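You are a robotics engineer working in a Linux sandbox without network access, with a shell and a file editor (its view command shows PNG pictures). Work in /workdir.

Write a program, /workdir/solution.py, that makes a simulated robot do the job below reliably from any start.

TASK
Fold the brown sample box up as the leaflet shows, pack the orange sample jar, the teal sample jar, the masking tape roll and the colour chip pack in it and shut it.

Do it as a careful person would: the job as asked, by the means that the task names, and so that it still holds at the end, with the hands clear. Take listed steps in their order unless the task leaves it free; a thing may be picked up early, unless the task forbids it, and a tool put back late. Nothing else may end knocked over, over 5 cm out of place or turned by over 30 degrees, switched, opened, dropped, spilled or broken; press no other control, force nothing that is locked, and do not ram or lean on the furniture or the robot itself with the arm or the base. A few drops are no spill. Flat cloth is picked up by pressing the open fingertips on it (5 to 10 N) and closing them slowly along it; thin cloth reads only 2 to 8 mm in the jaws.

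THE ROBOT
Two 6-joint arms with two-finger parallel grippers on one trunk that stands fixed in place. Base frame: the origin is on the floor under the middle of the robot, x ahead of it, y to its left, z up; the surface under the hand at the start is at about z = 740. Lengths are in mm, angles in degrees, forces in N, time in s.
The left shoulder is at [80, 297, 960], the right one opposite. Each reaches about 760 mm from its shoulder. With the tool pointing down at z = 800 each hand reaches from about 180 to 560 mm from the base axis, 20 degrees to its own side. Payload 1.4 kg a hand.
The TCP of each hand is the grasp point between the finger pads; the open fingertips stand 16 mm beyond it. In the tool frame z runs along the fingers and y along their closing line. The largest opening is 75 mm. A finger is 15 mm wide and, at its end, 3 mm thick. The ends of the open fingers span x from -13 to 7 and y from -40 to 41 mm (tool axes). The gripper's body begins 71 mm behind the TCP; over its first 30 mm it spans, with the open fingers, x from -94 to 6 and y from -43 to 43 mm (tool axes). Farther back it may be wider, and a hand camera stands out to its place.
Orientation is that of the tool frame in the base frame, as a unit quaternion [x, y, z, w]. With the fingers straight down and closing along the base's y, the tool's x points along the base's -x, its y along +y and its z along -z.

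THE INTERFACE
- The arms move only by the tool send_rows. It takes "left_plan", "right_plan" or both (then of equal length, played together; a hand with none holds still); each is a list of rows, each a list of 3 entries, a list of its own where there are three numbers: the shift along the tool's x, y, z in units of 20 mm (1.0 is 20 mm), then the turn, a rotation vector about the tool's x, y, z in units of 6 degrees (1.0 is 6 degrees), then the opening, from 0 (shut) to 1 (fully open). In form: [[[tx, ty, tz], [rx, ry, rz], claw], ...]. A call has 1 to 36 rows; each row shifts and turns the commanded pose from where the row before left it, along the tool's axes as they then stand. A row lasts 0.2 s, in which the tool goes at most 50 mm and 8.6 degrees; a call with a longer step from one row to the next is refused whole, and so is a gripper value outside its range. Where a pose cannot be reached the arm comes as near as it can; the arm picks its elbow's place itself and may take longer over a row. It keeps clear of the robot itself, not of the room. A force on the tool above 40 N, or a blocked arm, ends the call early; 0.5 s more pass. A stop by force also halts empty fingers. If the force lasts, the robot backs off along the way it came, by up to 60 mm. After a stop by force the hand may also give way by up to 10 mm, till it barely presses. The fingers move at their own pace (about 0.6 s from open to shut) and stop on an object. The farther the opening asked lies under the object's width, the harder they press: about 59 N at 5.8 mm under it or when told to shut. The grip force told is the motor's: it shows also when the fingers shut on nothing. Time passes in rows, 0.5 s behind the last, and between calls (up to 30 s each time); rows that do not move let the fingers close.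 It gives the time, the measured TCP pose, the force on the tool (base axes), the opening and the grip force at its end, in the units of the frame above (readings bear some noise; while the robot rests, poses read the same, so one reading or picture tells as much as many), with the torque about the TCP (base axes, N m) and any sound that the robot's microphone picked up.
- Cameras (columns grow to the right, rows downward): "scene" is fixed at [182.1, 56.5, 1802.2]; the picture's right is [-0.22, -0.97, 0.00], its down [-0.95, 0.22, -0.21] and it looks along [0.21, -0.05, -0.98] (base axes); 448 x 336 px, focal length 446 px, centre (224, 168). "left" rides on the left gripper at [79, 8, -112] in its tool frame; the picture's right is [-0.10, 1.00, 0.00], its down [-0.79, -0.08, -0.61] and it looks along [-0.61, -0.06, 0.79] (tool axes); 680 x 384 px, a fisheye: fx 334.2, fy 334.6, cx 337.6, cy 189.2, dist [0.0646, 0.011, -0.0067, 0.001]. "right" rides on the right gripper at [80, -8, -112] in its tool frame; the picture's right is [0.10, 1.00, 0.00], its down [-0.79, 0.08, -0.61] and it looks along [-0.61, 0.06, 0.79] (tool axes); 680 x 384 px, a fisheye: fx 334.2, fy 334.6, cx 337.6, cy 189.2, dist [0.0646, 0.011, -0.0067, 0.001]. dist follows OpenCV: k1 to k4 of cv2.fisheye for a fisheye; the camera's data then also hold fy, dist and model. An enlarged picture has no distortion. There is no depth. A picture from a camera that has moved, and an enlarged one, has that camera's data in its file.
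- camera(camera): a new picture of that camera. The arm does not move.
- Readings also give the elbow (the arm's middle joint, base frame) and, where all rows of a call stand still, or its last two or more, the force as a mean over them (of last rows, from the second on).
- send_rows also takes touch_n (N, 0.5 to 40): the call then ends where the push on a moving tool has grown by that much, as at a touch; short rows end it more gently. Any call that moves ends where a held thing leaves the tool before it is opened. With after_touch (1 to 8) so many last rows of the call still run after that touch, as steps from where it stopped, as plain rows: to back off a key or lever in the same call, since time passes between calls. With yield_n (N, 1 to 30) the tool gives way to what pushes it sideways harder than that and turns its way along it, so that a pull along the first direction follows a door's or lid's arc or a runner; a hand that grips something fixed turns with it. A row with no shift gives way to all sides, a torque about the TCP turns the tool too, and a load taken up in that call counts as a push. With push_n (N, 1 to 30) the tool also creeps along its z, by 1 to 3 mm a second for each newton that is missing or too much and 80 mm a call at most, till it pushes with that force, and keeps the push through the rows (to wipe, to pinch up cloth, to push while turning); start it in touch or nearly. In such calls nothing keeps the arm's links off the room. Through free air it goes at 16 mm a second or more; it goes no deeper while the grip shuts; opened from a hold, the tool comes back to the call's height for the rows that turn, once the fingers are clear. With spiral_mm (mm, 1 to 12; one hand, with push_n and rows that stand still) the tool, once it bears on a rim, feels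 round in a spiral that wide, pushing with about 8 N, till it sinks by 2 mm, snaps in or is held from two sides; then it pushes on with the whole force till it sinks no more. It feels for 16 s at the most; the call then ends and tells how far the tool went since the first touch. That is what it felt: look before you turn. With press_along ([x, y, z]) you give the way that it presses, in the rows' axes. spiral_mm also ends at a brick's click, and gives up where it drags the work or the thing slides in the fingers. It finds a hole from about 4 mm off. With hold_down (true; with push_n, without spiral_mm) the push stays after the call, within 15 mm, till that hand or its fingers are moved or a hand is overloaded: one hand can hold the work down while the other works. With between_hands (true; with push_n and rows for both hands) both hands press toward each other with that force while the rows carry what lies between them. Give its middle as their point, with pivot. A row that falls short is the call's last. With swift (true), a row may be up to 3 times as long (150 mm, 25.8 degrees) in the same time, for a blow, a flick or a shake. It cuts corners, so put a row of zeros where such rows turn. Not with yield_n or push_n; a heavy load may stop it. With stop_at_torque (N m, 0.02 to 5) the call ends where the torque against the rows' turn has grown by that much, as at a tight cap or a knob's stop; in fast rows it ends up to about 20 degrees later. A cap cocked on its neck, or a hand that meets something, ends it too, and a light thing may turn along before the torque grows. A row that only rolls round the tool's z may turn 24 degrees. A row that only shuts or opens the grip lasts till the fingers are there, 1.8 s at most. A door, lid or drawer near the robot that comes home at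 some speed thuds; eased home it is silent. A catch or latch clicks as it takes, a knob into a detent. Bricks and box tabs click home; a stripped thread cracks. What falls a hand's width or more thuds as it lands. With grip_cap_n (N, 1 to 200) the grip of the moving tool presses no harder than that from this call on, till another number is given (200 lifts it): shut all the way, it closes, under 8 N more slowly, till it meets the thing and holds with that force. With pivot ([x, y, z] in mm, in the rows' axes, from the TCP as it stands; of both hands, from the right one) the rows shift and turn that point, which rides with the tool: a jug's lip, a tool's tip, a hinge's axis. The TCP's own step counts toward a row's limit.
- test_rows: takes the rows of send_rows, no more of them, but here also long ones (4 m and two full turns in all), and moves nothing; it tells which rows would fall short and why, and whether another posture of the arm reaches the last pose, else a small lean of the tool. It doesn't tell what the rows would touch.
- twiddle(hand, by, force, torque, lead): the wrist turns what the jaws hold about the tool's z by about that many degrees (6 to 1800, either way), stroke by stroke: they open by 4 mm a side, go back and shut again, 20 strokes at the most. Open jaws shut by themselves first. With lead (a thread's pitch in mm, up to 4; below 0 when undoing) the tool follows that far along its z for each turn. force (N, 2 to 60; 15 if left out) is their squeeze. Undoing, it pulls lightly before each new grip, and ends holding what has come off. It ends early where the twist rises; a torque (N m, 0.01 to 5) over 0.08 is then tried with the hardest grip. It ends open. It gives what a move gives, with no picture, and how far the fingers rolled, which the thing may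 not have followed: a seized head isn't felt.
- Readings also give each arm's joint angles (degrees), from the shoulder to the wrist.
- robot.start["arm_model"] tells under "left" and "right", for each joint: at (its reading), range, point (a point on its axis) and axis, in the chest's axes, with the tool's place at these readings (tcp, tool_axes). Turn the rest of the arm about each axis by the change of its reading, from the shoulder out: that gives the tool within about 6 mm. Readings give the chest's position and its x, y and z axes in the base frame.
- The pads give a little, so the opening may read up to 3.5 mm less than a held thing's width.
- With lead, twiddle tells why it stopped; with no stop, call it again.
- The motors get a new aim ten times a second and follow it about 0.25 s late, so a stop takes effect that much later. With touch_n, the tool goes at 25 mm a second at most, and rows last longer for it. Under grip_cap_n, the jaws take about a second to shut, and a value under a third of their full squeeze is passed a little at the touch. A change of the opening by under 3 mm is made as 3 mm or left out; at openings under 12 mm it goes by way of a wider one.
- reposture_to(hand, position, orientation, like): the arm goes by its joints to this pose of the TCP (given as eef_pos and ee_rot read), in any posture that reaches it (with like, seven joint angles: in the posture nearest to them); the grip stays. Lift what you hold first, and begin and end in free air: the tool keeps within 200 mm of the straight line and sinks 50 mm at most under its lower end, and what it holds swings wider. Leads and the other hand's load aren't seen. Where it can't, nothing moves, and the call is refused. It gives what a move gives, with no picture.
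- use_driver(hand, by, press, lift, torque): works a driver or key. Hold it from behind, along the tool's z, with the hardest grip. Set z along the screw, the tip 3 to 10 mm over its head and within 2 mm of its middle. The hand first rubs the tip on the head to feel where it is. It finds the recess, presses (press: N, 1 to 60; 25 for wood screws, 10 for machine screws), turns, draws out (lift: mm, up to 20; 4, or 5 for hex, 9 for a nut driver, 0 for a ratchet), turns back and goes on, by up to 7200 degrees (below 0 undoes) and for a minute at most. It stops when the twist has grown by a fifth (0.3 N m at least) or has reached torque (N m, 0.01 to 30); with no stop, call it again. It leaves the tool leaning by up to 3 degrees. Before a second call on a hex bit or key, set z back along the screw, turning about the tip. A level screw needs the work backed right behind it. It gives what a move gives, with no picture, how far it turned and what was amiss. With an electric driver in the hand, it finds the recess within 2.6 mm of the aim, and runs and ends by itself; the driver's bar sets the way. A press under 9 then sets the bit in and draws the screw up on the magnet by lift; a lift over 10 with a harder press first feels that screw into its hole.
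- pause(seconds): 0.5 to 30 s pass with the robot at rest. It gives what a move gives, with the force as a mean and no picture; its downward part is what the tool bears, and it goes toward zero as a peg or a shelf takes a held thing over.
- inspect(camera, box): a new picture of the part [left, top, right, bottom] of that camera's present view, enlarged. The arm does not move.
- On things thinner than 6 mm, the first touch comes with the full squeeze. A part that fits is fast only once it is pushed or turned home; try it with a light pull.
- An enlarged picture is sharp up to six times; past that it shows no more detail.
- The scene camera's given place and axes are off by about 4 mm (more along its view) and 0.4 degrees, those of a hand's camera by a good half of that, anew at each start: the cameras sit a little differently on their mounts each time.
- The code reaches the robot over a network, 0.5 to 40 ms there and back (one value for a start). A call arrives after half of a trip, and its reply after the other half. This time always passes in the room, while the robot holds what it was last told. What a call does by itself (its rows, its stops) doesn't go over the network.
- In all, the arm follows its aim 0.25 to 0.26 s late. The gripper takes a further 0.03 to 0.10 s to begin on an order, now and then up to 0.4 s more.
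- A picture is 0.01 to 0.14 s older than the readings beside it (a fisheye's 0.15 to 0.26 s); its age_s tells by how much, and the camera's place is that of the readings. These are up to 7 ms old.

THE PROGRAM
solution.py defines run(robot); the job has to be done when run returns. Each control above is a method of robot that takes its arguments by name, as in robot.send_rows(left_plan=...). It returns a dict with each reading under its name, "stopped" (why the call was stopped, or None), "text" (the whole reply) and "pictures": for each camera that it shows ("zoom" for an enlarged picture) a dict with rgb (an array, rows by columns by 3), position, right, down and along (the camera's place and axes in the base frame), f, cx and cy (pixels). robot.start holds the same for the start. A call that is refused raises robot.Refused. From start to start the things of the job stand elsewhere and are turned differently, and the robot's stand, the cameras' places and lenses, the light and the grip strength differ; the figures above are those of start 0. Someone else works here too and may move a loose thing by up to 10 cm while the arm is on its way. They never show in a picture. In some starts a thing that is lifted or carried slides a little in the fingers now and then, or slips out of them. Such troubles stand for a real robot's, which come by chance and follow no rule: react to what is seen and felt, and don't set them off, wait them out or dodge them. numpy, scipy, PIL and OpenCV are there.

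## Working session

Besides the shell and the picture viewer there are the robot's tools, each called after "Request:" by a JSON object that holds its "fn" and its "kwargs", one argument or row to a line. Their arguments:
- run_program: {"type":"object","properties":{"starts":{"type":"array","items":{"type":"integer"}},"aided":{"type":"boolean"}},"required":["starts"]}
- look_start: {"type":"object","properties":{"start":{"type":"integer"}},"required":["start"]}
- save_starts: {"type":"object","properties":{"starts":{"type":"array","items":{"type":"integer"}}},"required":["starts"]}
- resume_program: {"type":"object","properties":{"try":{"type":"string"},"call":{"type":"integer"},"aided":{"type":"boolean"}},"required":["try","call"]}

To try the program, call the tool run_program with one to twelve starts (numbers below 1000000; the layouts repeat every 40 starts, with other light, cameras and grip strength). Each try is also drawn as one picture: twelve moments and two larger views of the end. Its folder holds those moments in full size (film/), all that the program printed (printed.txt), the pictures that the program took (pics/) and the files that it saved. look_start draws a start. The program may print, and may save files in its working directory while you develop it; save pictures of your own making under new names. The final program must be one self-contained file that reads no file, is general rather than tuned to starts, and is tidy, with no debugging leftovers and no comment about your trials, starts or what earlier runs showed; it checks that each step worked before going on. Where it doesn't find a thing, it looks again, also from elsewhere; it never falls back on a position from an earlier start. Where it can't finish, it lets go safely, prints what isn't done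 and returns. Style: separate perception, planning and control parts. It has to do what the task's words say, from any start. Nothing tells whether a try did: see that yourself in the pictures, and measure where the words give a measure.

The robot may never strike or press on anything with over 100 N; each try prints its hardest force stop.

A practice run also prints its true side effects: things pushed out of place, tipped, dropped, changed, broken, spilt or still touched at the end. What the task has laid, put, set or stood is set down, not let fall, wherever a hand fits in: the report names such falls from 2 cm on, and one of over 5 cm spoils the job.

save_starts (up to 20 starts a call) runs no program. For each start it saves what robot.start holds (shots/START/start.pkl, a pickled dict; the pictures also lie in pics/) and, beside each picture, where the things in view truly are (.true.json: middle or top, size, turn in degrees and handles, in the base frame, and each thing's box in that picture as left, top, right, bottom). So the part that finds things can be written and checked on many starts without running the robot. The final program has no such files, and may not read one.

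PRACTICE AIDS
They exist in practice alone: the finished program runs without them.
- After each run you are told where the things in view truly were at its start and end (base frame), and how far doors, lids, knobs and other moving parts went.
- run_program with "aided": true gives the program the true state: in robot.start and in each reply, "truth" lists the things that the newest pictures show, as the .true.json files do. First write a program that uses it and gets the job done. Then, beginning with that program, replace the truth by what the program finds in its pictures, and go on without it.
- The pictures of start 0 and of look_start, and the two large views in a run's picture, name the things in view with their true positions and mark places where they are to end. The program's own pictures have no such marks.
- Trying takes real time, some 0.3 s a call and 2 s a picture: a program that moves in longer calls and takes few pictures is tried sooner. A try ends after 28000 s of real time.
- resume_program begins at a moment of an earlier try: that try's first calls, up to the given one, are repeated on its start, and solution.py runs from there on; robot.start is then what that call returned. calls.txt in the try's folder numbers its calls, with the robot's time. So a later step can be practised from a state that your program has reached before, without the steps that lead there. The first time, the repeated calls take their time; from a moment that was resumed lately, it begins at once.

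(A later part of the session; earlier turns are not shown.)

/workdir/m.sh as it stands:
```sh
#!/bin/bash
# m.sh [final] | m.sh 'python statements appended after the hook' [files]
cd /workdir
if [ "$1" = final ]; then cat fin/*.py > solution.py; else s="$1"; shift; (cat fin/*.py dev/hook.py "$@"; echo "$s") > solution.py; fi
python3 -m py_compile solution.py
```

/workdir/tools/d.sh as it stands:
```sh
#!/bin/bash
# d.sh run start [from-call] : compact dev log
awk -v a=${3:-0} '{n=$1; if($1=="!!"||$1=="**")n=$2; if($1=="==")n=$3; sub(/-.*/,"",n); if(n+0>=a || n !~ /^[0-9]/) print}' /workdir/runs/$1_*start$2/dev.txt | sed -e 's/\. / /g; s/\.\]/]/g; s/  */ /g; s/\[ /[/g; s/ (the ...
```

Request:
{"fn": "resume_program", "kwargs": {
  "try": "095_start65",
  "call": 730,
  "aided": true
}}

```text
start 65: the program ran to its end; ended at 1857 s after 132 calls; force stops 0; side effects: none; picture: runs/096_start65/film.png
truly, at the start (base frame, mm): brown sample box middle [427.0, -257.0, 741.0], turned -177.0 degrees; orange sample jar middle [333.0, 119.0, 759.0], turned -85.0 degrees; brown sample box inside top [427.0, -259.0, 743.0], turned -177.0 degrees; teal sample jar middle [339.0, 43.0, 759.0], turned -85.0 degrees; masking tape roll middle [422.0, 124.0, 753.0], turned -175.0 degrees; colour chip pack middle [428.0, 48.0, 753.0], turned -85.0 degrees; brown sample box right front ear middle [303.0, -151.0, 741.0], turned to -0.0 degrees (shut 90.0, open 0.0); picking tray middle [383.0, 85.0, 747.0], turned -85.0 degrees; brown sample box right side middle [309.0, -263.0, 741.0], turned to -0.0 degrees (shut 90.0, open 0.0); brown sample box front wall middle [421.0, -144.0, 741.0], turned to -0.0 degrees (shut 90.0, open 0.0); brown sample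 box wall top middle [419.0, -114.0, 741.0], turned to 0.0 degrees (shut 90.0, open 0.0); brown sample box inner wall middle [418.0, -85.0, 741.0], turned to 0.0 degrees (shut 90.0, open 0.0); folded teal t-shirt middle [414.0, 328.0, 792.0], turned -90.0 degrees; brown sample box right back ear middle [315.0, -375.0, 741.0], turned to 0.0 degrees (shut 90.0, open 0.0); brown sample box left front ear middle [539.0, -138.0, 741.0], turned to -0.0 degrees (shut 90.0, open 0.0); folded teal t-shirt middle [427.0, 327.0, 771.0], turned -89.0 degrees
truly, at the end (base frame, mm): brown sample box middle [440.0, -187.0, 741.0], turned 168.0 degrees; orange sample jar middle [442.0, -234.0, 758.0], turned 167.0 degrees; brown sample box inside top [439.0, -188.0, 743.0], turned 168.0 degrees; teal sample jar middle [380.0, -221.0, 758.0], turned -76.0 degrees; masking tape roll middle [472.0, -172.0, 752.0], turned 155.0 degrees; colour chip pack middle [406.0, -150.0, 752.0], turned -78.0 degrees; folded teal t-shirt middle [414.0, 328.0, 792.0], turned -90.0 degrees; folded teal t-shirt middle [427.0, 327.0, 771.0], turned -89.0 degrees; folded teal t-shirt middle [418.0, 330.0, 750.0], turned -91.0 degrees; mini roller sleeve middle [267.0, -771.0, 770.0], turned 180.0 degrees; sanding block middle [357.0, -725.0, 758.0], turned -90.0 degrees; brown sample box right back ear middle [362.0, -256.0, 768.0], turned to 89.5 degrees (shut 90.0, open 0.0); stencil brush middle [267.0, -829.0, 781.0], turned 180.0 degrees; brown sample box back wall middle [422.0, -273.0, 768.0], turned to 87.7 degrees (shut 90.0, open 0.0); brown sample box right lid wing middle [353.0, -174.0, 770.0], turned to 88.1 degrees (shut 90.0, open 0.0); picking tray middle [387.0, 86.0, 747.0], turned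 -86.0 degrees
truly, parts that move: brown sample box right front ear turns from 90 (shut) to 0 (open) degrees: -0 at the start, -23.8 to 146.9 on the way, 89.6 at the end; brown sample box right side turns from 90 (shut) to 0 (open) degrees: -0 at the start, -0 to 144.8 on the way, 89.7 at the end; brown sample box front wall turns from 90 (shut) to 0 (open) degrees: -0 at the start, -0.1 to 90.6 on the way, 89.5 at the end; brown sample box wall top turns from 90 (shut) to 0 (open) degrees: 0 at the start, -0.3 to 93.6 on the way, 89.6 at the end; brown sample box inner wall turns from 90 (shut) to 0 (open) degrees: 0 at the start, 0 to 128.4 on the way, 89.7 at the end; brown sample box right back ear turns from 90 (shut) to 0 (open) degrees: 0 at the start, -23.7 to 146.4 on the way, 89.5 at the end; brown sample box left front ear turns from 90 (shut) to 0 (open) degrees: -0 at the start, -26.7 to 145.6 on the way, 89.6 at the end; brown sample box back wall turns from 90 (shut) to 0 (open) degrees: -0 at the start, -0.5 to 90.7 on the way, 87.7 at the end
```

```bash
cd /workdir; W=150 tools/d.sh 096 65 | grep -v heldleft
```

```text
730-741 carry [450 -190 -20] room 30 cost 0 al 0.96/126 [-2.7 2.9 -0.2 -0.1] 
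744 see 0.92 [450 -189 -20] err [19 3 0] near 90/91 far 92/90
745-754 backstop room 48 cost 0 al 0.95/203 [-7 3.2 -4.2 0.5] 
754-760 lower_lid room 19 cost 0 al 0.86/116 [-1.1 -1.8 -0.9 0.3] 
769 see 0.92 [464 -195 -14] err [19 4 1] back 40/44 lid 20/17? flap 62/58?
772 see+ 0.89 [465 -193 -14] err [20 6 1] back 43/44 lid 17/17 flap 26/58?
775 see++ 0.90 [466 -195 -14] err [21 4 1] back 42/44 lid 18/17 flap 58/58
775-785 spread far room 12 cost 4 al 0.93/173 [-7.3 -0.2 -0.1 0.2] 
785-796 spread near room 41 cost 0 al 0.99/136 [-4.4 1.8 1.6 1 ] 
799 see 0.93 [459 -194 -14] err [19 4 1] near 88/89 far 93/89
800-809 backstop room 52 cost 0 al 0.80/194 [-7.8 4.6 -2.6 0 ] 
809-815 lower_lid room 18 cost 0 al 0.70/112 [-0 -1.1 0.6 0.2] 
825 see 0.90 [455 -184 -14] err [11 10 1] lid 67/65 flap 78/58
 flap [85.8 87.3] true [100 96.2] L [-0.3 124.3 70.2] back 90
828 see 0.88 [452 -183 -14] err [8 11 1] lid 65/64 flap 77/58
 flap [88.2 88 ] true [99.9 96.5] L [2.7 99.1 64.8] back 90
831 see 0.91 [452 -184 -14] err [8 10 0] lid 62/62 flap 74/74
 flap [88.3 97.1] true [90.2 94.6] L [2.5 89.5 62.9] back 90
834 see 0.73 [448 -184 -13] err [4 10 1] lid 61/60 flap 102/95
 flap [69 90.2] true [74.9 92.1] L [4.4 74.5 64.2] back 90
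845 dips 5 lag -3.4
854 see 0.96 [462 -184 -11] err [22 3 1] back 84/88 lid 95/95 flap 59/85
857 see+ 0.98 [459 -183 -11] err [19 4 1] back 87/88 lid 98/95 flap 50/85?
860 see++ 0.99 [459 -181 -11] err [19 6 1] back 88/88 lid 99/95 flap 86/85?
== CK 861 t 1854 next end real 1598
cpu 83 real 1601
```

View /workdir/runs/096_start65/film.png

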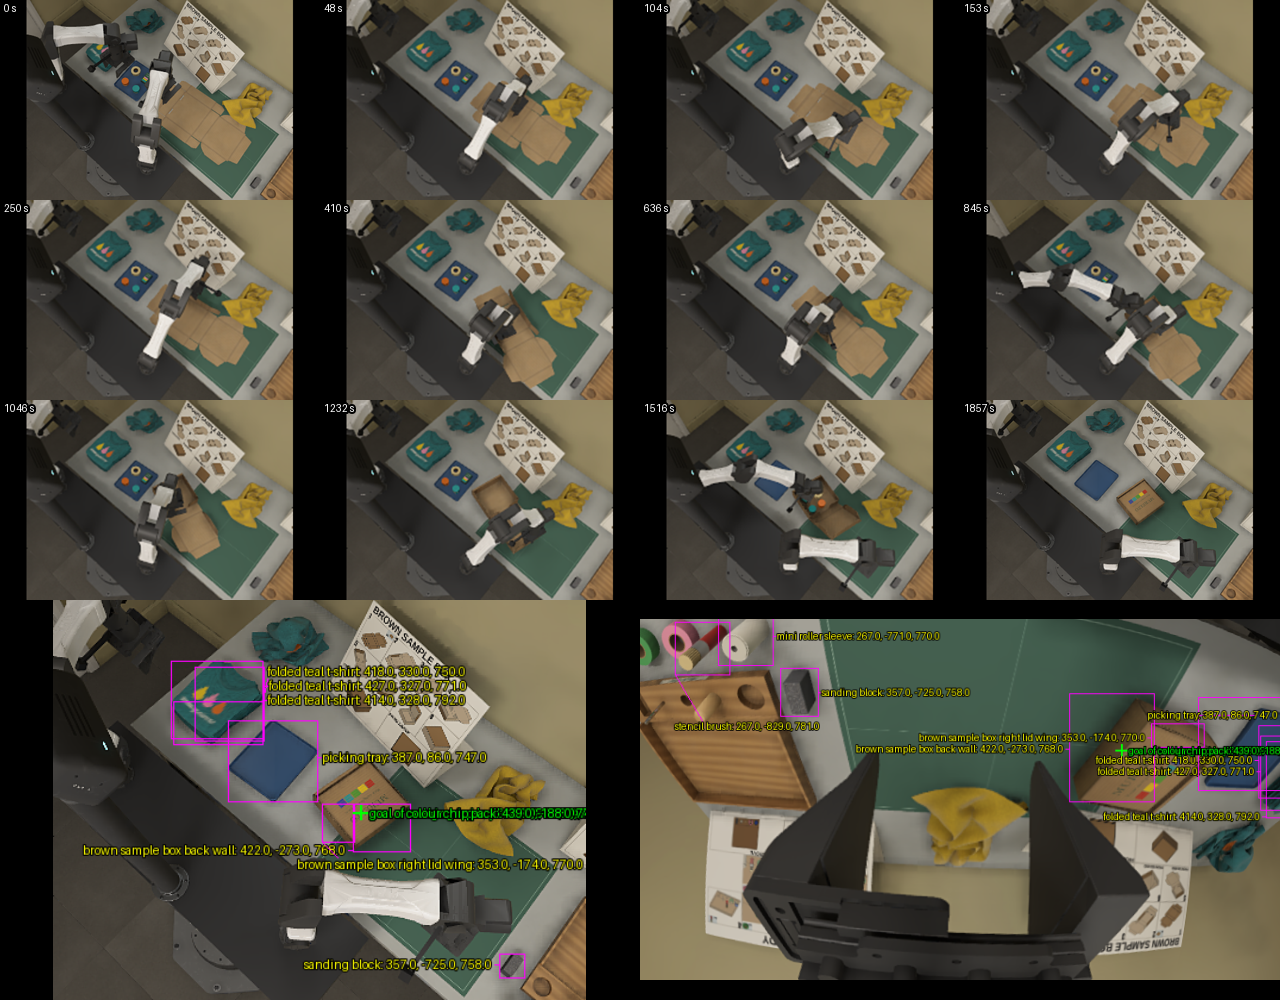

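```bash
cd /workdir && cp -r fin fin_097 && ./m.sh "STOP=None" && df -h /workdir | tail -1 && du -sh runs && free -m | head -2
```

```text
/dev/vda        252G  8.9G   73G  11% /
7.2G	runs
               total        used        free      shared  buff/cache   available
Mem:            3984         340        3660          13         217        3644
```

Request:
{"fn": "run_program", "kwargs": {
  "starts": [120,121,123,124,127,128,129,130,132,137,140,157],
  "aided": true
}}

```text
start 120: the program ran to its end; ended at 1805 s after 863 calls; force stops 2, the hardest at 118 N; side effects: none; picture: runs/097_start120/film.png
truly, at the start (base frame, mm): brown sample box middle [478.0, -85.0, 741.0], turned -155.0 degrees; orange sample jar middle [434.0, 301.0, 759.0], turned -90.0 degrees; brown sample box inside top [479.0, -87.0, 743.0], turned -155.0 degrees; teal sample jar middle [434.0, 225.0, 759.0], turned -90.0 degrees; masking tape roll middle [524.0, 299.0, 753.0], turned -180.0 degrees; colour chip pack middle [524.0, 223.0, 753.0], turned -90.0 degrees; brown sample box right front ear middle [324.0, -32.0, 741.0], turned to 0.0 degrees (shut 90.0, open 0.0); brown sample box inner wall middle [406.0, 72.0, 741.0], turned to 0.0 degrees (shut 90.0, open 0.0); brown sample box wall top middle [418.0, 45.0, 741.0], turned to 0.0 degrees (shut 90.0, open 0.0); brown sample box right side middle [371.0, -135.0, 741.0], turned to -0.0 degrees (shut 90.0, open 0.0); brown sample box front wall middle [431.0, 18.0, 741.0], turned to 0.0 degrees (shut 90.0, open 0.0); picking tray middle [482.0, 263.0, 747.0], turned -90.0 degrees; folded teal t-shirt middle [414.0, 478.0, 792.0], turned -90.0 degrees; folded teal t-shirt middle [427.0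, 477.0, 771.0], turned -89.0 degrees; folded teal t-shirt middle [418.0, 480.0, 750.0], turned -91.0 degrees; brown sample box right back ear middle [418.0, -237.0, 741.0], turned to -0.0 degrees (shut 90.0, open 0.0)
truly, at the end (base frame, mm): brown sample box middle [376.0, -106.0, 741.0], turned -177.0 degrees; orange sample jar middle [390.0, -153.0, 758.0], turned 173.0 degrees; brown sample box inside top [376.0, -107.0, 743.0], turned -177.0 degrees; teal sample jar middle [335.0, -157.0, 758.0], turned -147.0 degrees; masking tape roll middle [416.0, -77.0, 752.0], turned 144.0 degrees; colour chip pack middle [342.0, -86.0, 752.0], turned -126.0 degrees; folded teal t-shirt middle [414.0, 478.0, 792.0], turned -90.0 degrees; mini roller sleeve middle [267.0, -621.0, 770.0], turned 180.0 degrees; folded teal t-shirt middle [427.0, 477.0, 771.0], turned -89.0 degrees; stencil brush middle [267.0, -679.0, 781.0], turned 180.0 degrees; sanding block middle [357.0, -575.0, 758.0], turned -90.0 degrees; folded teal t-shirt middle [418.0, 480.0, 750.0], turned -91.0 degrees; pink tape roll middle [267.0, -746.0, 749.0], turned 180.0 degrees; picking tray middle [482.0, 263.0, 747.0], turned -90.0 degrees; green tape roll middle [267.0, -829.0, 749.0], turned 180.0 degrees; brown sample box right back ear middle [318.0, -192.0, 768.0], turned to 89.6 degrees (shut 90.0, open 0.0)
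truly, parts that move: brown sample box right front ear turns from 90 (shut) to 0 (open) degrees: 0 at the start, -28.1 to 146.1 on the way, 89.6 at the end; brown sample box inner wall turns from 90 (shut) to 0 (open) degrees: 0 at the start, 0 to 111 on the way, 89.7 at the end; brown sample box wall top turns from 90 (shut) to 0 (open) degrees: 0 at the start, -0.4 to 92.2 on the way, 89.5 at the end; brown sample box right side turns from 90 (shut) to 0 (open) degrees: -0 at the start, -0 to 148.3 on the way, 89.6 at the end; brown sample box front wall turns from 90 (shut) to 0 (open) degrees: 0 at the start, -0.1 to 90.6 on the way, 89.5 at the end; brown sample box right back ear turns from 90 (shut) to 0 (open) degrees: -0 at the start, -28.5 to 147.2 on the way, 89.6 at the end; brown sample box left front ear turns from 90 (shut) to 0 (open) degrees: 0 at the start, -23.9 to 145.3 on the way, 89.6 at the end; brown sample box back wall turns from 90 (shut) to 0 (open) degrees: -0 at the start, -0.9 to 90.5 on the way, 87.8 at the end

start 121: the program ran to its end; ended at 1812 s after 921 calls; force stops 1, the hardest at 40 N; side effects: none; picture: runs/097_start121/film.png
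truly, at the start (base frame, mm): brown sample box middle [389.0, -294.0, 741.0], turned -161.0 degrees; orange sample jar middle [331.0, 59.0, 759.0], turned -73.0 degrees; brown sample box inside top [390.0, -296.0, 743.0], turned -161.0 degrees; teal sample jar middle [353.0, -14.0, 759.0], turned -73.0 degrees; masking tape roll middle [417.0, 83.0, 753.0], turned -163.0 degrees; colour chip pack middle [440.0, 11.0, 753.0], turned -73.0 degrees; brown sample box front wall middle [353.0, -187.0, 741.0], turned to -0.0 degrees (shut 90.0, open 0.0); folded teal t-shirt middle [414.0, 278.0, 792.0], turned -90.0 degrees; brown sample box right front ear middle [241.0, -226.0, 741.0], turned to -0.0 degrees (shut 90.0, open 0.0); brown sample box wall top middle [343.0, -159.0, 741.0], turned to 0.0 degrees (shut 90.0, open 0.0); brown sample box right side middle [277.0, -332.0, 741.0], turned to -0.0 degrees (shut 90.0, open 0.0); brown sample box inner wall middle [334.0, -131.0, 741.0], turned to 0.0 degrees (shut 90.0, open 0.0); folded teal t-shirt middle [427.0, 277.0, 771.0], turned -89.0 degrees; folded teal t-shirt middle [418.0, 280.0, 750.0], turned -91.0 degrees; brown sample box left front ear middle [465.0, -150.0, 741.0], turned to -0.0 degrees (shut 90.0, open 0.0); brown sample box left side middle [501.0, -256.0, 741.0], turned to 0.0 degrees (shut 90.0, open 0.0)
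truly, at the end (base frame, mm): brown sample box middle [446.0, -214.0, 741.0], turned 163.0 degrees; orange sample jar middle [440.0, -269.0, 758.0], turned -28.0 degrees; brown sample box inside top [446.0, -216.0, 743.0], turned 163.0 degrees; teal sample jar middle [385.0, -243.0, 758.0], turned -52.0 degrees; masking tape roll middle [486.0, -202.0, 752.0], turned -140.0 degrees; colour chip pack middle [420.0, -184.0, 752.0], turned 14.0 degrees; folded teal t-shirt middle [414.0, 278.0, 792.0], turned -90.0 degrees; folded teal t-shirt middle [427.0, 277.0, 771.0], turned -89.0 degrees; folded teal t-shirt middle [418.0, 280.0, 750.0], turned -91.0 degrees; brown sample box right back ear middle [362.0, -276.0, 768.0], turned to 89.5 degrees (shut 90.0, open 0.0); brown sample box back wall middle [421.0, -298.0, 768.0], turned to 87.7 degrees (shut 90.0, open 0.0); sanding block middle [357.0, -775.0, 758.0], turned -90.0 degrees; brown sample box left back ear middle [482.0, -312.0, 768.0], turned to 89.5 degrees (shut 90.0, open 0.0); mini roller sleeve middle [267.0, -821.0, 770.0], turned 180.0 degrees; brown sample box lid middle [444.0, -221.0, 791.0], turned to 94.6 degrees (shut 90.0, open 0.0); brown sample box right lid wing middle [362.0, -193.0, 770.0], turned to 91.6 degrees (shut 90.0, open 0.0)
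truly, parts that move: brown sample box front wall turns from 90 (shut) to 0 (open) degrees: -0 at the start, -0.1 to 90.5 on the way, 89.5 at the end; brown sample box right front ear turns from 90 (shut) to 0 (open) degrees: -0 at the start, -45.7 to 145.7 on the way, 89.6 at the end; brown sample box wall top turns from 90 (shut) to 0 (open) degrees: 0 at the start, -0.6 to 97 on the way, 92.3 at the end; brown sample box right side turns from 90 (shut) to 0 (open) degrees: -0 at the start, -0 to 151.1 on the way, 89.7 at the end; brown sample box inner wall turns from 90 (shut) to 0 (open) degrees: 0 at the start, 0 to 104.6 on the way, 86.9 at the end; brown sample box left front ear turns from 90 (shut) to 0 (open) degrees: -0 at the start, -27.8 to 146.2 on the way, 89.6 at the end; brown sample box left side turns from 90 (shut) to 0 (open) degrees: 0 at the start, 0 to 148 on the way, 89.7 at the end; brown sample box back wall turns from 90 (shut) to 0 (open) degrees: -0 at the start, -0.4 to 90.5 on the way, 87.7 at the end

start 123: the program ran to its end; ended at 1722 s after 862 calls; force stops 2, the hardest at 40 N; side effects: none; picture: runs/097_start123/film.png
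truly, at the start (base frame, mm): brown sample box middle [326.0, -279.0, 741.0], turned 177.0 degrees; orange sample jar middle [289.0, 150.0, 759.0], turned -92.0 degrees; brown sample box inside top [326.0, -281.0, 743.0], turned 177.0 degrees; teal sample jar middle [286.0, 74.0, 759.0], turned -92.0 degrees; masking tape roll middle [379.0, 144.0, 753.0], turned 178.0 degrees; colour chip pack middle [376.0, 68.0, 753.0], turned -92.0 degrees; brown sample box front wall middle [331.0, -166.0, 741.0], turned to -0.0 degrees (shut 90.0, open 0.0); picking tray middle [335.0, 110.0, 747.0], turned -92.0 degrees; brown sample box wall top middle [332.0, -136.0, 741.0], turned to -0.0 degrees (shut 90.0, open 0.0); brown sample box inner wall middle [334.0, -107.0, 741.0], turned to -0.0 degrees (shut 90.0, open 0.0); brown sample box right side middle [208.0, -274.0, 741.0], turned to 0.0 degrees (shut 90.0, open 0.0); brown sample box right front ear middle [213.0, -161.0, 741.0], turned to -0.0 degrees (shut 90.0, open 0.0); brown sample box left side middle [444.0, -285.0, 741.0], turned to 0.0 degrees (shut 90.0, open 0.0); brown sample box left front ear middle [449.0, -172.0, 741.0], turned to -0.0 degrees (shut 90.0, open 0.0); brown sample box back wall middle [321.0, -392.0, 741.0], turned to -0.0 degrees (shut 90.0, open 0.0); brown sample box right back ear middle [203.0, -386.0, 741.0], turned to 0.0 degrees (shut 90.0, open 0.0)
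truly, at the end (base frame, mm): brown sample box middle [414.0, -171.0, 741.0], turned 173.0 degrees; orange sample jar middle [417.0, -218.0, 758.0], turned 7.0 degrees; brown sample box inside top [414.0, -173.0, 743.0], turned 173.0 degrees; teal sample jar middle [360.0, -208.0, 758.0], turned -79.0 degrees; masking tape roll middle [450.0, -155.0, 752.0], turned 171.0 degrees; colour chip pack middle [384.0, -145.0, 752.0], turned 45.0 degrees; folded teal t-shirt middle [364.0, 328.0, 792.0], turned -90.0 degrees; folded teal t-shirt middle [377.0, 327.0, 771.0], turned -89.0 degrees; folded teal t-shirt middle [368.0, 330.0, 750.0], turned -91.0 degrees; sanding block middle [307.0, -725.0, 758.0], turned -90.0 degrees; mini roller sleeve middle [217.0, -771.0, 770.0], turned 180.0 degrees; brown sample box right back ear middle [343.0, -247.0, 768.0], turned to 89.5 degrees (shut 90.0, open 0.0); brown sample box back wall middle [404.0, -258.0, 768.0], turned to 88.1 degrees (shut 90.0, open 0.0); stencil brush middle [217.0, -829.0, 781.0], turned 180.0 degrees; picking tray middle [338.0, 104.0, 747.0], turned -93.0 degrees; brown sample box right lid wing middle [327.0, -165.0, 770.0], turned to 88.4 degrees (shut 90.0, open 0.0)
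truly, parts that move: brown sample box front wall turns from 90 (shut) to 0 (open) degrees: -0 at the start, -0.2 to 90.6 on the way, 89.5 at the end; brown sample box wall top turns from 90 (shut) to 0 (open) degrees: -0 at the start, -0.4 to 92.5 on the way, 89.8 at the end; brown sample box inner wall turns from 90 (shut) to 0 (open) degrees: -0 at the start, -0 to 122.1 on the way, 89.4 at the end; brown sample box right side turns from 90 (shut) to 0 (open) degrees: 0 at the start, 0 to 148.9 on the way, 89.6 at the end; brown sample box right front ear turns from 90 (shut) to 0 (open) degrees: -0 at the start, -30.4 to 145.4 on the way, 89.6 at the end; brown sample box left side turns from 90 (shut) to 0 (open) degrees: 0 at the start, 0 to 145.7 on the way, 89.6 at the end; brown sample box left front ear turns from 90 (shut) to 0 (open) degrees: -0 at the start, -22.2 to 145.5 on the way, 89.6 at the end; brown sample box back wall turns from 90 (shut) to 0 (open) degrees: -0 at the start, -1 to 90.5 on the way, 88.1 at the end

start 124: the program ran to its end; ended at 1868 s after 919 calls; force stops 1, the hardest at 40 N; side effects: none; picture: runs/097_start124/film.png
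truly, at the start (base frame, mm): brown sample box middle [468.0, -188.0, 741.0], turned 176.0 degrees; orange sample jar middle [374.0, 219.0, 759.0], turned -95.0 degrees; brown sample box inside top [468.0, -190.0, 743.0], turned 176.0 degrees; teal sample jar middle [368.0, 143.0, 759.0], turned -95.0 degrees; masking tape roll middle [464.0, 209.0, 753.0], turned 175.0 degrees; colour chip pack middle [457.0, 134.0, 753.0], turned -95.0 degrees; brown sample box right front ear middle [358.0, -68.0, 741.0], turned to -0.0 degrees (shut 90.0, open 0.0); picking tray middle [419.0, 177.0, 747.0], turned -95.0 degrees; brown sample box right side middle [350.0, -180.0, 741.0], turned to 0.0 degrees (shut 90.0, open 0.0); brown sample box front wall middle [476.0, -75.0, 741.0], turned to -0.0 degrees (shut 90.0, open 0.0); brown sample box wall top middle [478.0, -45.0, 741.0], turned to -0.0 degrees (shut 90.0, open 0.0); brown sample box inner wall middle [480.0, -16.0, 741.0], turned to -0.0 degrees (shut 90.0, open 0.0); brown sample box right back ear middle [343.0, -292.0, 741.0], turned to 0.0 degrees (shut 90.0, open 0.0); folded teal t-shirt middle [464.0, 428.0, 792.0], turned -90.0 degrees; folded teal t-shirt middle [477.0, 427.0, 771.0], turned -89.0 degrees; brown sample box back wall middle [461.0, -301.0, 741.0], turned to -0.0 degrees (shut 90.0, open 0.0)
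truly, at the end (base frame, mm): brown sample box middle [385.0, -96.0, 741.0], turned -178.0 degrees; orange sample jar middle [401.0, -138.0, 758.0], turned -33.0 degrees; teal sample jar middle [342.0, -137.0, 758.0], turned -54.0 degrees; masking tape roll middle [420.0, -67.0, 752.0], turned 157.0 degrees; colour chip pack middle [351.0, -79.0, 752.0], turned -147.0 degrees; folded teal t-shirt middle [464.0, 428.0, 792.0], turned -90.0 degrees; mini roller sleeve middle [317.0, -671.0, 770.0], turned 180.0 degrees; folded teal t-shirt middle [477.0, 427.0, 771.0], turned -89.0 degrees; folded teal t-shirt middle [468.0, 430.0, 750.0], turned -91.0 degrees; sanding block middle [407.0, -625.0, 758.0], turned -90.0 degrees; stencil brush middle [317.0, -729.0, 781.0], turned 180.0 degrees; pink tape roll middle [317.0, -796.0, 749.0], turned 180.0 degrees; picking tray middle [419.0, 177.0, 747.0], turned -95.0 degrees; brown sample box right back ear middle [325.0, -181.0, 768.0], turned to 89.5 degrees (shut 90.0, open 0.0); brown sample box back wall middle [388.0, -184.0, 768.0], turned to 87.7 degrees (shut 90.0, open 0.0)
truly, parts that move: brown sample box right front ear turns from 90 (shut) to 0 (open) degrees: -0 at the start, -28.6 to 143.9 on the way, 89.6 at the end; brown sample box right side turns from 90 (shut) to 0 (open) degrees: 0 at the start, 0 to 147.8 on the way, 89.7 at the end; brown sample box front wall turns from 90 (shut) to 0 (open) degrees: -0 at the start, -0.2 to 90.5 on the way, 89.5 at the end; brown sample box wall top turns from 90 (shut) to 0 (open) degrees: -0 at the start, -0.5 to 86.5 on the way, 84.2 at the end; brown sample box inner wall turns from 90 (shut) to 0 (open) degrees: -0 at the start, -0 to 128.9 on the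 way, 95 at the end; brown sample box right back ear turns from 90 (shut) to 0 (open) degrees: 0 at the start, -28.7 to 143.1 on the way, 89.5 at the end; brown sample box back wall turns from 90 (shut) to 0 (open) degrees: -0 at the start, -0.8 to 90.5 on the way, 87.7 at the end; brown sample box right lid wing turns from 90 (shut) to 0 (open) degrees: 0 at the start, 0 to 149.4 on the way, 88.1 at the end

start 127: the program ran to its end; ended at 1862 s after 896 calls; force stops 1, the hardest at 40 N; side effects: none; picture: runs/097_start127/film.png
truly, at the start (base frame, mm): brown sample box middle [455.0, -166.0, 741.0], turned -162.0 degrees; orange sample jar middle [484.0, 243.0, 759.0], turned -90.0 degrees; brown sample box inside top [455.0, -167.0, 743.0], turned -162.0 degrees; teal sample jar middle [484.0, 167.0, 759.0], turned -90.0 degrees; masking tape roll middle [574.0, 241.0, 753.0], turned 180.0 degrees; colour chip pack middle [574.0, 165.0, 753.0], turned -90.0 degrees; brown sample box right front ear middle [308.0, -95.0, 741.0], turned to -0.0 degrees (shut 90.0, open 0.0); brown sample box wall top middle [411.0, -29.0, 741.0], turned to 0.0 degrees (shut 90.0, open 0.0); brown sample box inner wall middle [402.0, -2.0, 741.0], turned to 0.0 degrees (shut 90.0, open 0.0); brown sample box right side middle [342.0, -202.0, 741.0], turned to 0.0 degrees (shut 90.0, open 0.0); brown sample box front wall middle [420.0, -58.0, 741.0], turned to -0.0 degrees (shut 90.0, open 0.0); folded teal t-shirt middle [514.0, 428.0, 792.0], turned -90.0 degrees; folded teal t-shirt middle [527.0, 427.0, 771.0], turned -89.0 degrees; folded teal t-shirt middle [518.0, 430.0, 750.0], turned -91.0 degrees; brown sample box right back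 ear middle [377.0, -309.0, 741.0], turned to 0.0 degrees (shut 90.0, open 0.0); brown sample box left front ear middle [532.0, -22.0, 741.0], turned to -0.0 degrees (shut 90.0, open 0.0)
truly, at the end (base frame, mm): brown sample box middle [411.0, -74.0, 741.0], turned -179.0 degrees; orange sample jar middle [422.0, -118.0, 758.0], turned -130.0 degrees; teal sample jar middle [368.0, -118.0, 758.0], turned -89.0 degrees; masking tape roll middle [453.0, -42.0, 752.0], turned 161.0 degrees; colour chip pack middle [373.0, -51.0, 752.0], turned 172.0 degrees; mini roller sleeve middle [367.0, -671.0, 770.0], turned 180.0 degrees; folded teal t-shirt middle [514.0, 428.0, 792.0], turned -90.0 degrees; stencil brush middle [367.0, -729.0, 781.0], turned 180.0 degrees; folded teal t-shirt middle [527.0, 427.0, 771.0], turned -89.0 degrees; sanding block middle [457.0, -625.0, 758.0], turned -90.0 degrees; folded teal t-shirt middle [518.0, 430.0, 750.0], turned -91.0 degrees; pink tape roll middle [367.0, -796.0, 749.0], turned 180.0 degrees; picking tray middle [532.0, 205.0, 747.0], turned -90.0 degrees; brown sample box right back ear middle [350.0, -159.0, 768.0], turned to 89.6 degrees (shut 90.0, open 0.0)
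truly, parts that move: brown sample box right front ear turns from 90 (shut) to 0 (open) degrees: -0 at the start, -34.5 to 139.3 on the way, 89.6 at the end; brown sample box wall top turns from 90 (shut) to 0 (open) degrees: 0 at the start, -0.4 to 88.9 on the way, 85.9 at the end; brown sample box inner wall turns from 90 (shut) to 0 (open) degrees: 0 at the start, 0 to 120.9 on the way, 93.3 at the end; brown sample box right side turns from 90 (shut) to 0 (open) degrees: 0 at the start, 0 to 148.4 on the way, 89.7 at the end; brown sample box front wall turns from 90 (shut) to 0 (open) degrees: -0 at the start, -0.2 to 90.6 on the way, 89.5 at the end; brown sample box right back ear turns from 90 (shut) to 0 (open) degrees: 0 at the start, -34.4 to 147.4 on the way, 89.6 at the end; brown sample box left front ear turns from 90 (shut) to 0 (open) degrees: -0 at the start, -27.8 to 145.8 on the way, 89.6 at the end; brown sample box back wall turns from 90 (shut) to 0 (open) degrees: -0 at the start, -1.2 to 90.5 on the way, 87.8 at the end

start 128: the program ran to its end; ended at 1805 s after 894 calls; force stops 2, the hardest at 40 N; side effects: none; picture: runs/097_start128/film.png
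truly, at the start (base frame, mm): brown sample box middle [350.0, -208.0, 741.0], turned -154.0 degrees; orange sample jar middle [316.0, 169.0, 759.0], turned -79.0 degrees; brown sample box inside top [351.0, -209.0, 743.0], turned -154.0 degrees; teal sample jar middle [330.0, 94.0, 759.0], turned -79.0 degrees; masking tape roll middle [404.0, 184.0, 753.0], turned -169.0 degrees; colour chip pack middle [419.0, 109.0, 753.0], turned -79.0 degrees; folded teal t-shirt middle [414.0, 378.0, 792.0], turned -90.0 degrees; brown sample box front wall middle [300.0, -106.0, 741.0], turned to -0.0 degrees (shut 90.0, open 0.0); brown sample box wall top middle [287.0, -79.0, 741.0], turned to 0.0 degrees (shut 90.0, open 0.0); brown sample box inner wall middle [275.0, -53.0, 741.0], turned to 0.0 degrees (shut 90.0, open 0.0); folded teal t-shirt middle [427.0, 377.0, 771.0], turned -89.0 degrees; brown sample box right front ear middle [195.0, -158.0, 741.0], turned to -0.0 degrees (shut 90.0, open 0.0); brown sample box right side middle [244.0, -260.0, 741.0], turned to 0.0 degrees (shut 90.0, open 0.0); folded teal t-shirt middle [418.0, 380.0, 750.0], turned -91.0 degrees; brown sample box left front ear middle [407.0, -55.0, 741.0], turned to -0.0 degrees (shut 90.0, open 0.0); brown sample box left side middle [456.0, -156.0, 741.0], turned to 0.0 degrees (shut 90.0, open 0.0)
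truly, at the end (base frame, mm): brown sample box middle [456.0, -127.0, 741.0], turned 178.0 degrees; orange sample jar middle [466.0, -173.0, 758.0], turned 179.0 degrees; teal sample jar middle [404.0, -173.0, 758.0], turned -42.0 degrees; masking tape roll middle [487.0, -108.0, 752.0], turned -152.0 degrees; colour chip pack middle [421.0, -107.0, 752.0], turned 29.0 degrees; folded teal t-shirt middle [414.0, 378.0, 792.0], turned -90.0 degrees; folded teal t-shirt middle [427.0, 377.0, 771.0], turned -89.0 degrees; folded teal t-shirt middle [418.0, 380.0, 750.0], turned -91.0 degrees; mini roller sleeve middle [267.0, -721.0, 770.0], turned 180.0 degrees; sanding block middle [357.0, -675.0, 758.0], turned -90.0 degrees; stencil brush middle [267.0, -779.0, 781.0], turned 180.0 degrees; picking tray middle [376.0, 140.0, 747.0], turned -80.0 degrees; pink tape roll middle [267.0, -846.0, 749.0], turned 180.0 degrees; brown sample box right back ear middle [391.0, -208.0, 768.0], turned to 89.7 degrees (shut 90.0, open 0.0); brown sample box back wall middle [453.0, -214.0, 768.0], turned to 87.7 degrees (shut 90.0, open 0.0)
truly, parts that move: brown sample box front wall turns from 90 (shut) to 0 (open) degrees: -0 at the start, -0.2 to 90.5 on the way, 89.5 at the end; brown sample box wall top turns from 90 (shut) to 0 (open) degrees: 0 at the start, -0.5 to 89.8 on the way, 86.4 at the end; brown sample box inner wall turns from 90 (shut) to 0 (open) degrees: 0 at the start, 0 to 125 on the way, 92.8 at the end; brown sample box right front ear turns from 90 (shut) to 0 (open) degrees: -0 at the start, -30.1 to 144.8 on the way, 89.6 at the end; brown sample box right side turns from 90 (shut) to 0 (open) degrees: 0 at the start, 0 to 148.9 on the way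, 89.7 at the end; brown sample box left front ear turns from 90 (shut) to 0 (open) degrees: -0 at the start, -28.4 to 144.8 on the way, 89.6 at the end; brown sample box left side turns from 90 (shut) to 0 (open) degrees: 0 at the start, 0 to 148.3 on the way, 89.7 at the end; brown sample box back wall turns from 90 (shut) to 0 (open) degrees: -0 at the start, -0.6 to 90.5 on the way, 87.7 at the end

start 129: the program ran to its end; ended at 1876 s after 890 calls; force stops 1, the hardest at 40 N; side effects: none; picture: runs/097_start129/film.png
truly, at the start (base frame, mm): brown sample box middle [432.0, -161.0, 741.0], turned -160.0 degrees; orange sample jar middle [460.0, 223.0, 759.0], turned -81.0 degrees; brown sample box inside top [433.0, -163.0, 743.0], turned -160.0 degrees; teal sample jar middle [472.0, 148.0, 759.0], turned -81.0 degrees; masking tape roll middle [549.0, 235.0, 753.0], turned -171.0 degrees; colour chip pack middle [561.0, 160.0, 753.0], turned -81.0 degrees; brown sample box right front ear middle [283.0, -96.0, 741.0], turned to -0.0 degrees (shut 90.0, open 0.0); brown sample box right side middle [321.0, -202.0, 741.0], turned to 0.0 degrees (shut 90.0, open 0.0); brown sample box front wall middle [393.0, -55.0, 741.0], turned to -0.0 degrees (shut 90.0, open 0.0); brown sample box wall top middle [383.0, -27.0, 741.0], turned to -0.0 degrees (shut 90.0, open 0.0); brown sample box inner wall middle [373.0, 1.0, 741.0], turned to -0.0 degrees (shut 90.0, open 0.0); folded teal t-shirt middle [514.0, 428.0, 792.0], turned -90.0 degrees; brown sample box right back ear middle [360.0, -307.0, 741.0], turned to 0.0 degrees (shut 90.0, open 0.0); brown sample box left front ear middle [505.0, -15.0, 741.0], turned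 to -0.0 degrees (shut 90.0, open 0.0); folded teal t-shirt middle [527.0, 427.0, 771.0], turned -89.0 degrees; folded teal t-shirt middle [518.0, 430.0, 750.0], turned -91.0 degrees
truly, at the end (base frame, mm): brown sample box middle [424.0, -96.0, 741.0], turned -173.0 degrees; orange sample jar middle [441.0, -140.0, 758.0], turned -154.0 degrees; teal sample jar middle [381.0, -147.0, 758.0], turned 105.0 degrees; masking tape roll middle [460.0, -65.0, 752.0], turned 176.0 degrees; colour chip pack middle [385.0, -78.0, 752.0], turned 177.0 degrees; mini roller sleeve middle [367.0, -671.0, 770.0], turned -180.0 degrees; folded teal t-shirt middle [514.0, 428.0, 792.0], turned -90.0 degrees; stencil brush middle [367.0, -729.0, 781.0], turned -180.0 degrees; folded teal t-shirt middle [527.0, 427.0, 771.0], turned -89.0 degrees; sanding block middle [457.0, -625.0, 758.0], turned -90.0 degrees; folded teal t-shirt middle [518.0, 430.0, 750.0], turned -91.0 degrees; pink tape roll middle [367.0, -796.0, 749.0], turned -180.0 degrees; brown sample box right back ear middle [373.0, -187.0, 768.0], turned to 89.6 degrees (shut 90.0, open 0.0); picking tray middle [514.0, 192.0, 747.0], turned -81.0 degrees
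truly, parts that move: brown sample box right front ear turns from 90 (shut) to 0 (open) degrees: -0 at the start, -61.7 to 146.8 on the way, 89.6 at the end; brown sample box right side turns from 90 (shut) to 0 (open) degrees: 0 at the start, 0 to 156.1 on the way, 89.7 at the end; brown sample box front wall turns from 90 (shut) to 0 (open) degrees: -0 at the start, -0.2 to 90.7 on the way, 89.5 at the end; brown sample box wall top turns from 90 (shut) to 0 (open) degrees: -0 at the start, -0.3 to 90.7 on the way, 87.5 at the end; brown sample box inner wall turns from 90 (shut) to 0 (open) degrees: -0 at the start, -0 to 124.4 on the way, 91.7 at the end; brown sample box right back ear turns from 90 (shut) to 0 (open) degrees: 0 at the start, -61.7 to 151.3 on the way, 89.6 at the end; brown sample box left front ear turns from 90 (shut) to 0 (open) degrees: -0 at the start, -25.4 to 144 on the way, 89.6 at the end; brown sample box back wall turns from 90 (shut) to 0 (open) degrees: -0 at the start, -0.7 to 90.5 on the way, 87.8 at the end

start 130: the program ran to its end; ended at 1793 s after 873 calls; force stops 0; side effects: none; picture: runs/097_start130/film.png
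truly, at the start (base frame, mm): brown sample box middle [484.0, -261.0, 741.0], turned -161.0 degrees; orange sample jar middle [491.0, 92.0, 759.0], turned -96.0 degrees; brown sample box inside top [484.0, -263.0, 743.0], turned -161.0 degrees; teal sample jar middle [483.0, 17.0, 759.0], turned -96.0 degrees; masking tape roll middle [581.0, 81.0, 753.0], turned 174.0 degrees; colour chip pack middle [573.0, 5.0, 753.0], turned -96.0 degrees; brown sample box right front ear middle [335.0, -195.0, 741.0], turned to -0.0 degrees (shut 90.0, open 0.0); brown sample box inner wall middle [427.0, -99.0, 741.0], turned to 0.0 degrees (shut 90.0, open 0.0); brown sample box wall top middle [436.0, -126.0, 741.0], turned to 0.0 degrees (shut 90.0, open 0.0); brown sample box front wall middle [446.0, -155.0, 741.0], turned to -0.0 degrees (shut 90.0, open 0.0); brown sample box right side middle [372.0, -301.0, 741.0], turned to -0.0 degrees (shut 90.0, open 0.0); brown sample box left front ear middle [558.0, -116.0, 741.0], turned to -0.0 degrees (shut 90.0, open 0.0); brown sample box right back ear middle [410.0, -407.0, 741.0], turned to 0.0 degrees (shut 90.0, open 0.0); picking tray middle [535.0, 49.0, 747.0], turned -96.0 degrees; brown sample box left side middle [595.0, -222.0, 741.0], turned to 0.0 degrees (shut 90.0, open 0.0); brown sample box back wall middle [521.0, -368.0, 741.0], turned to -0.0 degrees (shut 90.0, open 0.0)
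truly, at the end (base frame, mm): brown sample box middle [450.0, -228.0, 741.0], turned 177.0 degrees; orange sample jar middle [448.0, -273.0, 758.0], turned -138.0 degrees; brown sample box inside top [450.0, -230.0, 743.0], turned 177.0 degrees; teal sample jar middle [397.0, -270.0, 763.0], turned 178.0 degrees; masking tape roll middle [484.0, -206.0, 752.0], turned 173.0 degrees; colour chip pack middle [413.0, -206.0, 752.0], turned 28.0 degrees; folded teal t-shirt middle [514.0, 328.0, 792.0], turned -90.0 degrees; brown sample box right back ear middle [384.0, -309.0, 768.0], turned to 89.5 degrees (shut 90.0, open 0.0); folded teal t-shirt middle [527.0, 327.0, 771.0], turned -89.0 degrees; folded teal t-shirt middle [518.0, 330.0, 750.0], turned -91.0 degrees; mini roller sleeve middle [367.0, -771.0, 770.0], turned 180.0 degrees; brown sample box back wall middle [446.0, -316.0, 768.0], turned to 87.7 degrees (shut 90.0, open 0.0); sanding block middle [457.0, -725.0, 758.0], turned -90.0 degrees; brown sample box right lid wing middle [362.0, -229.0, 770.0], turned to 88.2 degrees (shut 90.0, open 0.0); brown sample box right side middle [359.0, -224.0, 768.0], turned to 89.7 degrees (shut 90.0, open 0.0); stencil brush middle [367.0, -829.0, 781.0], turned 180.0 degrees
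truly, parts that move: brown sample box right front ear turns from 90 (shut) to 0 (open) degrees: -0 at the start, -31.1 to 146.5 on the way, 89.6 at the end; brown sample box inner wall turns from 90 (shut) to 0 (open) degrees: 0 at the start, 0 to 104.5 on the way, 86.7 at the end; brown sample box wall top turns from 90 (shut) to 0 (open) degrees: 0 at the start, -0.5 to 97.1 on the way, 92.5 at the end; brown sample box front wall turns from 90 (shut) to 0 (open) degrees: -0 at the start, -0.4 to 90.6 on the way, 89.5 at the end; brown sample box right side turns from 90 (shut) to 0 (open) degrees: -0 at the start, -0 to 149.1 on the way, 89.7 at the end; brown sample box left front ear turns from 90 (shut) to 0 (open) degrees: -0 at the start, -27.1 to 146.6 on the way, 89.6 at the end; brown sample box right back ear turns from 90 (shut) to 0 (open) degrees: 0 at the start, -31.5 to 146.5 on the way, 89.5 at the end; brown sample box left side turns from 90 (shut) to 0 (open) degrees: 0 at the start, 0 to 147.4 on the way, 89.7 at the end

start 132: the program ran to its end; ended at 2059 s after 1006 calls; force stops 3, the hardest at 41 N; side effects: none; picture: runs/097_start132/film.png
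truly, at the start (base frame, mm): brown sample box middle [488.0, -213.0, 741.0], turned -175.0 degrees; orange sample jar middle [493.0, 196.0, 759.0], turned -91.0 degrees; brown sample box inside top [488.0, -214.0, 743.0], turned -175.0 degrees; teal sample jar middle [491.0, 120.0, 759.0], turned -91.0 degrees; masking tape roll middle [582.0, 193.0, 753.0], turned 179.0 degrees; colour chip pack middle [581.0, 117.0, 753.0], turned -91.0 degrees; brown sample box right front ear middle [360.0, -112.0, 741.0], turned to -0.0 degrees (shut 90.0, open 0.0); brown sample box right side middle [370.0, -224.0, 741.0], turned to 0.0 degrees (shut 90.0, open 0.0); brown sample box front wall middle [477.0, -100.0, 741.0], turned to -0.0 degrees (shut 90.0, open 0.0); brown sample box wall top middle [475.0, -70.0, 741.0], turned to -0.0 degrees (shut 90.0, open 0.0); brown sample box right back ear middle [381.0, -336.0, 741.0], turned to 0.0 degrees (shut 90.0, open 0.0); brown sample box inner wall middle [472.0, -41.0, 741.0], turned to -0.0 degrees (shut 90.0, open 0.0); brown sample box back wall middle [498.0, -325.0, 741.0], turned to -0.0 degrees (shut 90.0, open 0.0); folded teal t-shirt middle [564.0, 378.0, 792.0], turned -90.0 degrees; folded teal t-shirt middle [577.0, 377.0, 771.0], turned -89.0 degrees; folded teal t-shirt middle [568.0, 380.0, 750.0], turned -91.0 degrees
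truly, at the end (base frame, mm): brown sample box middle [457.0, -131.0, 741.0], turned -177.0 degrees; orange sample jar middle [474.0, -174.0, 758.0], turned 171.0 degrees; teal sample jar middle [425.0, -180.0, 758.0], turned -168.0 degrees; masking tape roll middle [498.0, -97.0, 752.0], turned 142.0 degrees; colour chip pack middle [421.0, -106.0, 752.0], turned -67.0 degrees; mini roller sleeve middle [417.0, -721.0, 770.0], turned 180.0 degrees; folded teal t-shirt middle [564.0, 378.0, 792.0], turned -90.0 degrees; folded teal t-shirt middle [577.0, 377.0, 771.0], turned -89.0 degrees; stencil brush middle [417.0, -779.0, 781.0], turned 180.0 degrees; folded teal t-shirt middle [568.0, 380.0, 750.0], turned -91.0 degrees; sanding block middle [507.0, -675.0, 758.0], turned -90.0 degrees; brown sample box right back ear middle [398.0, -217.0, 768.0], turned to 89.5 degrees (shut 90.0, open 0.0); brown sample box back wall middle [461.0, -218.0, 768.0], turned to 87.8 degrees (shut 90.0, open 0.0)
truly, parts that move: brown sample box right front ear turns from 90 (shut) to 0 (open) degrees: -0 at the start, -21.1 to 146.1 on the way, 89.6 at the end; brown sample box right side turns from 90 (shut) to 0 (open) degrees: 0 at the start, 0 to 143.8 on the way, 89.7 at the end; brown sample box front wall turns from 90 (shut) to 0 (open) degrees: -0 at the start, -1 to 91 on the way, 89.5 at the end; brown sample box wall top turns from 90 (shut) to 0 (open) degrees: -0 at the start, -1.5 to 97 on the way, 92.5 at the end; brown sample box right back ear turns from 90 (shut) to 0 (open) degrees: 0 at the start, -21.1 to 147 on the way, 89.5 at the end; brown sample box inner wall turns from 90 (shut) to 0 (open) degrees: -0 at the start, -0 to 102.4 on the way,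 86.8 at the end; brown sample box back wall turns from 90 (shut) to 0 (open) degrees: -0 at the start, -0.5 to 90.5 on the way, 87.8 at the end; brown sample box right lid wing turns from 90 (shut) to 0 (open) degrees: 0 at the start, 0 to 152.9 on the way, 90.6 at the end

start 137: the program ran to its end; ended at 1881 s after 893 calls; force stops 0; side effects: none; picture: runs/097_start137/film.png
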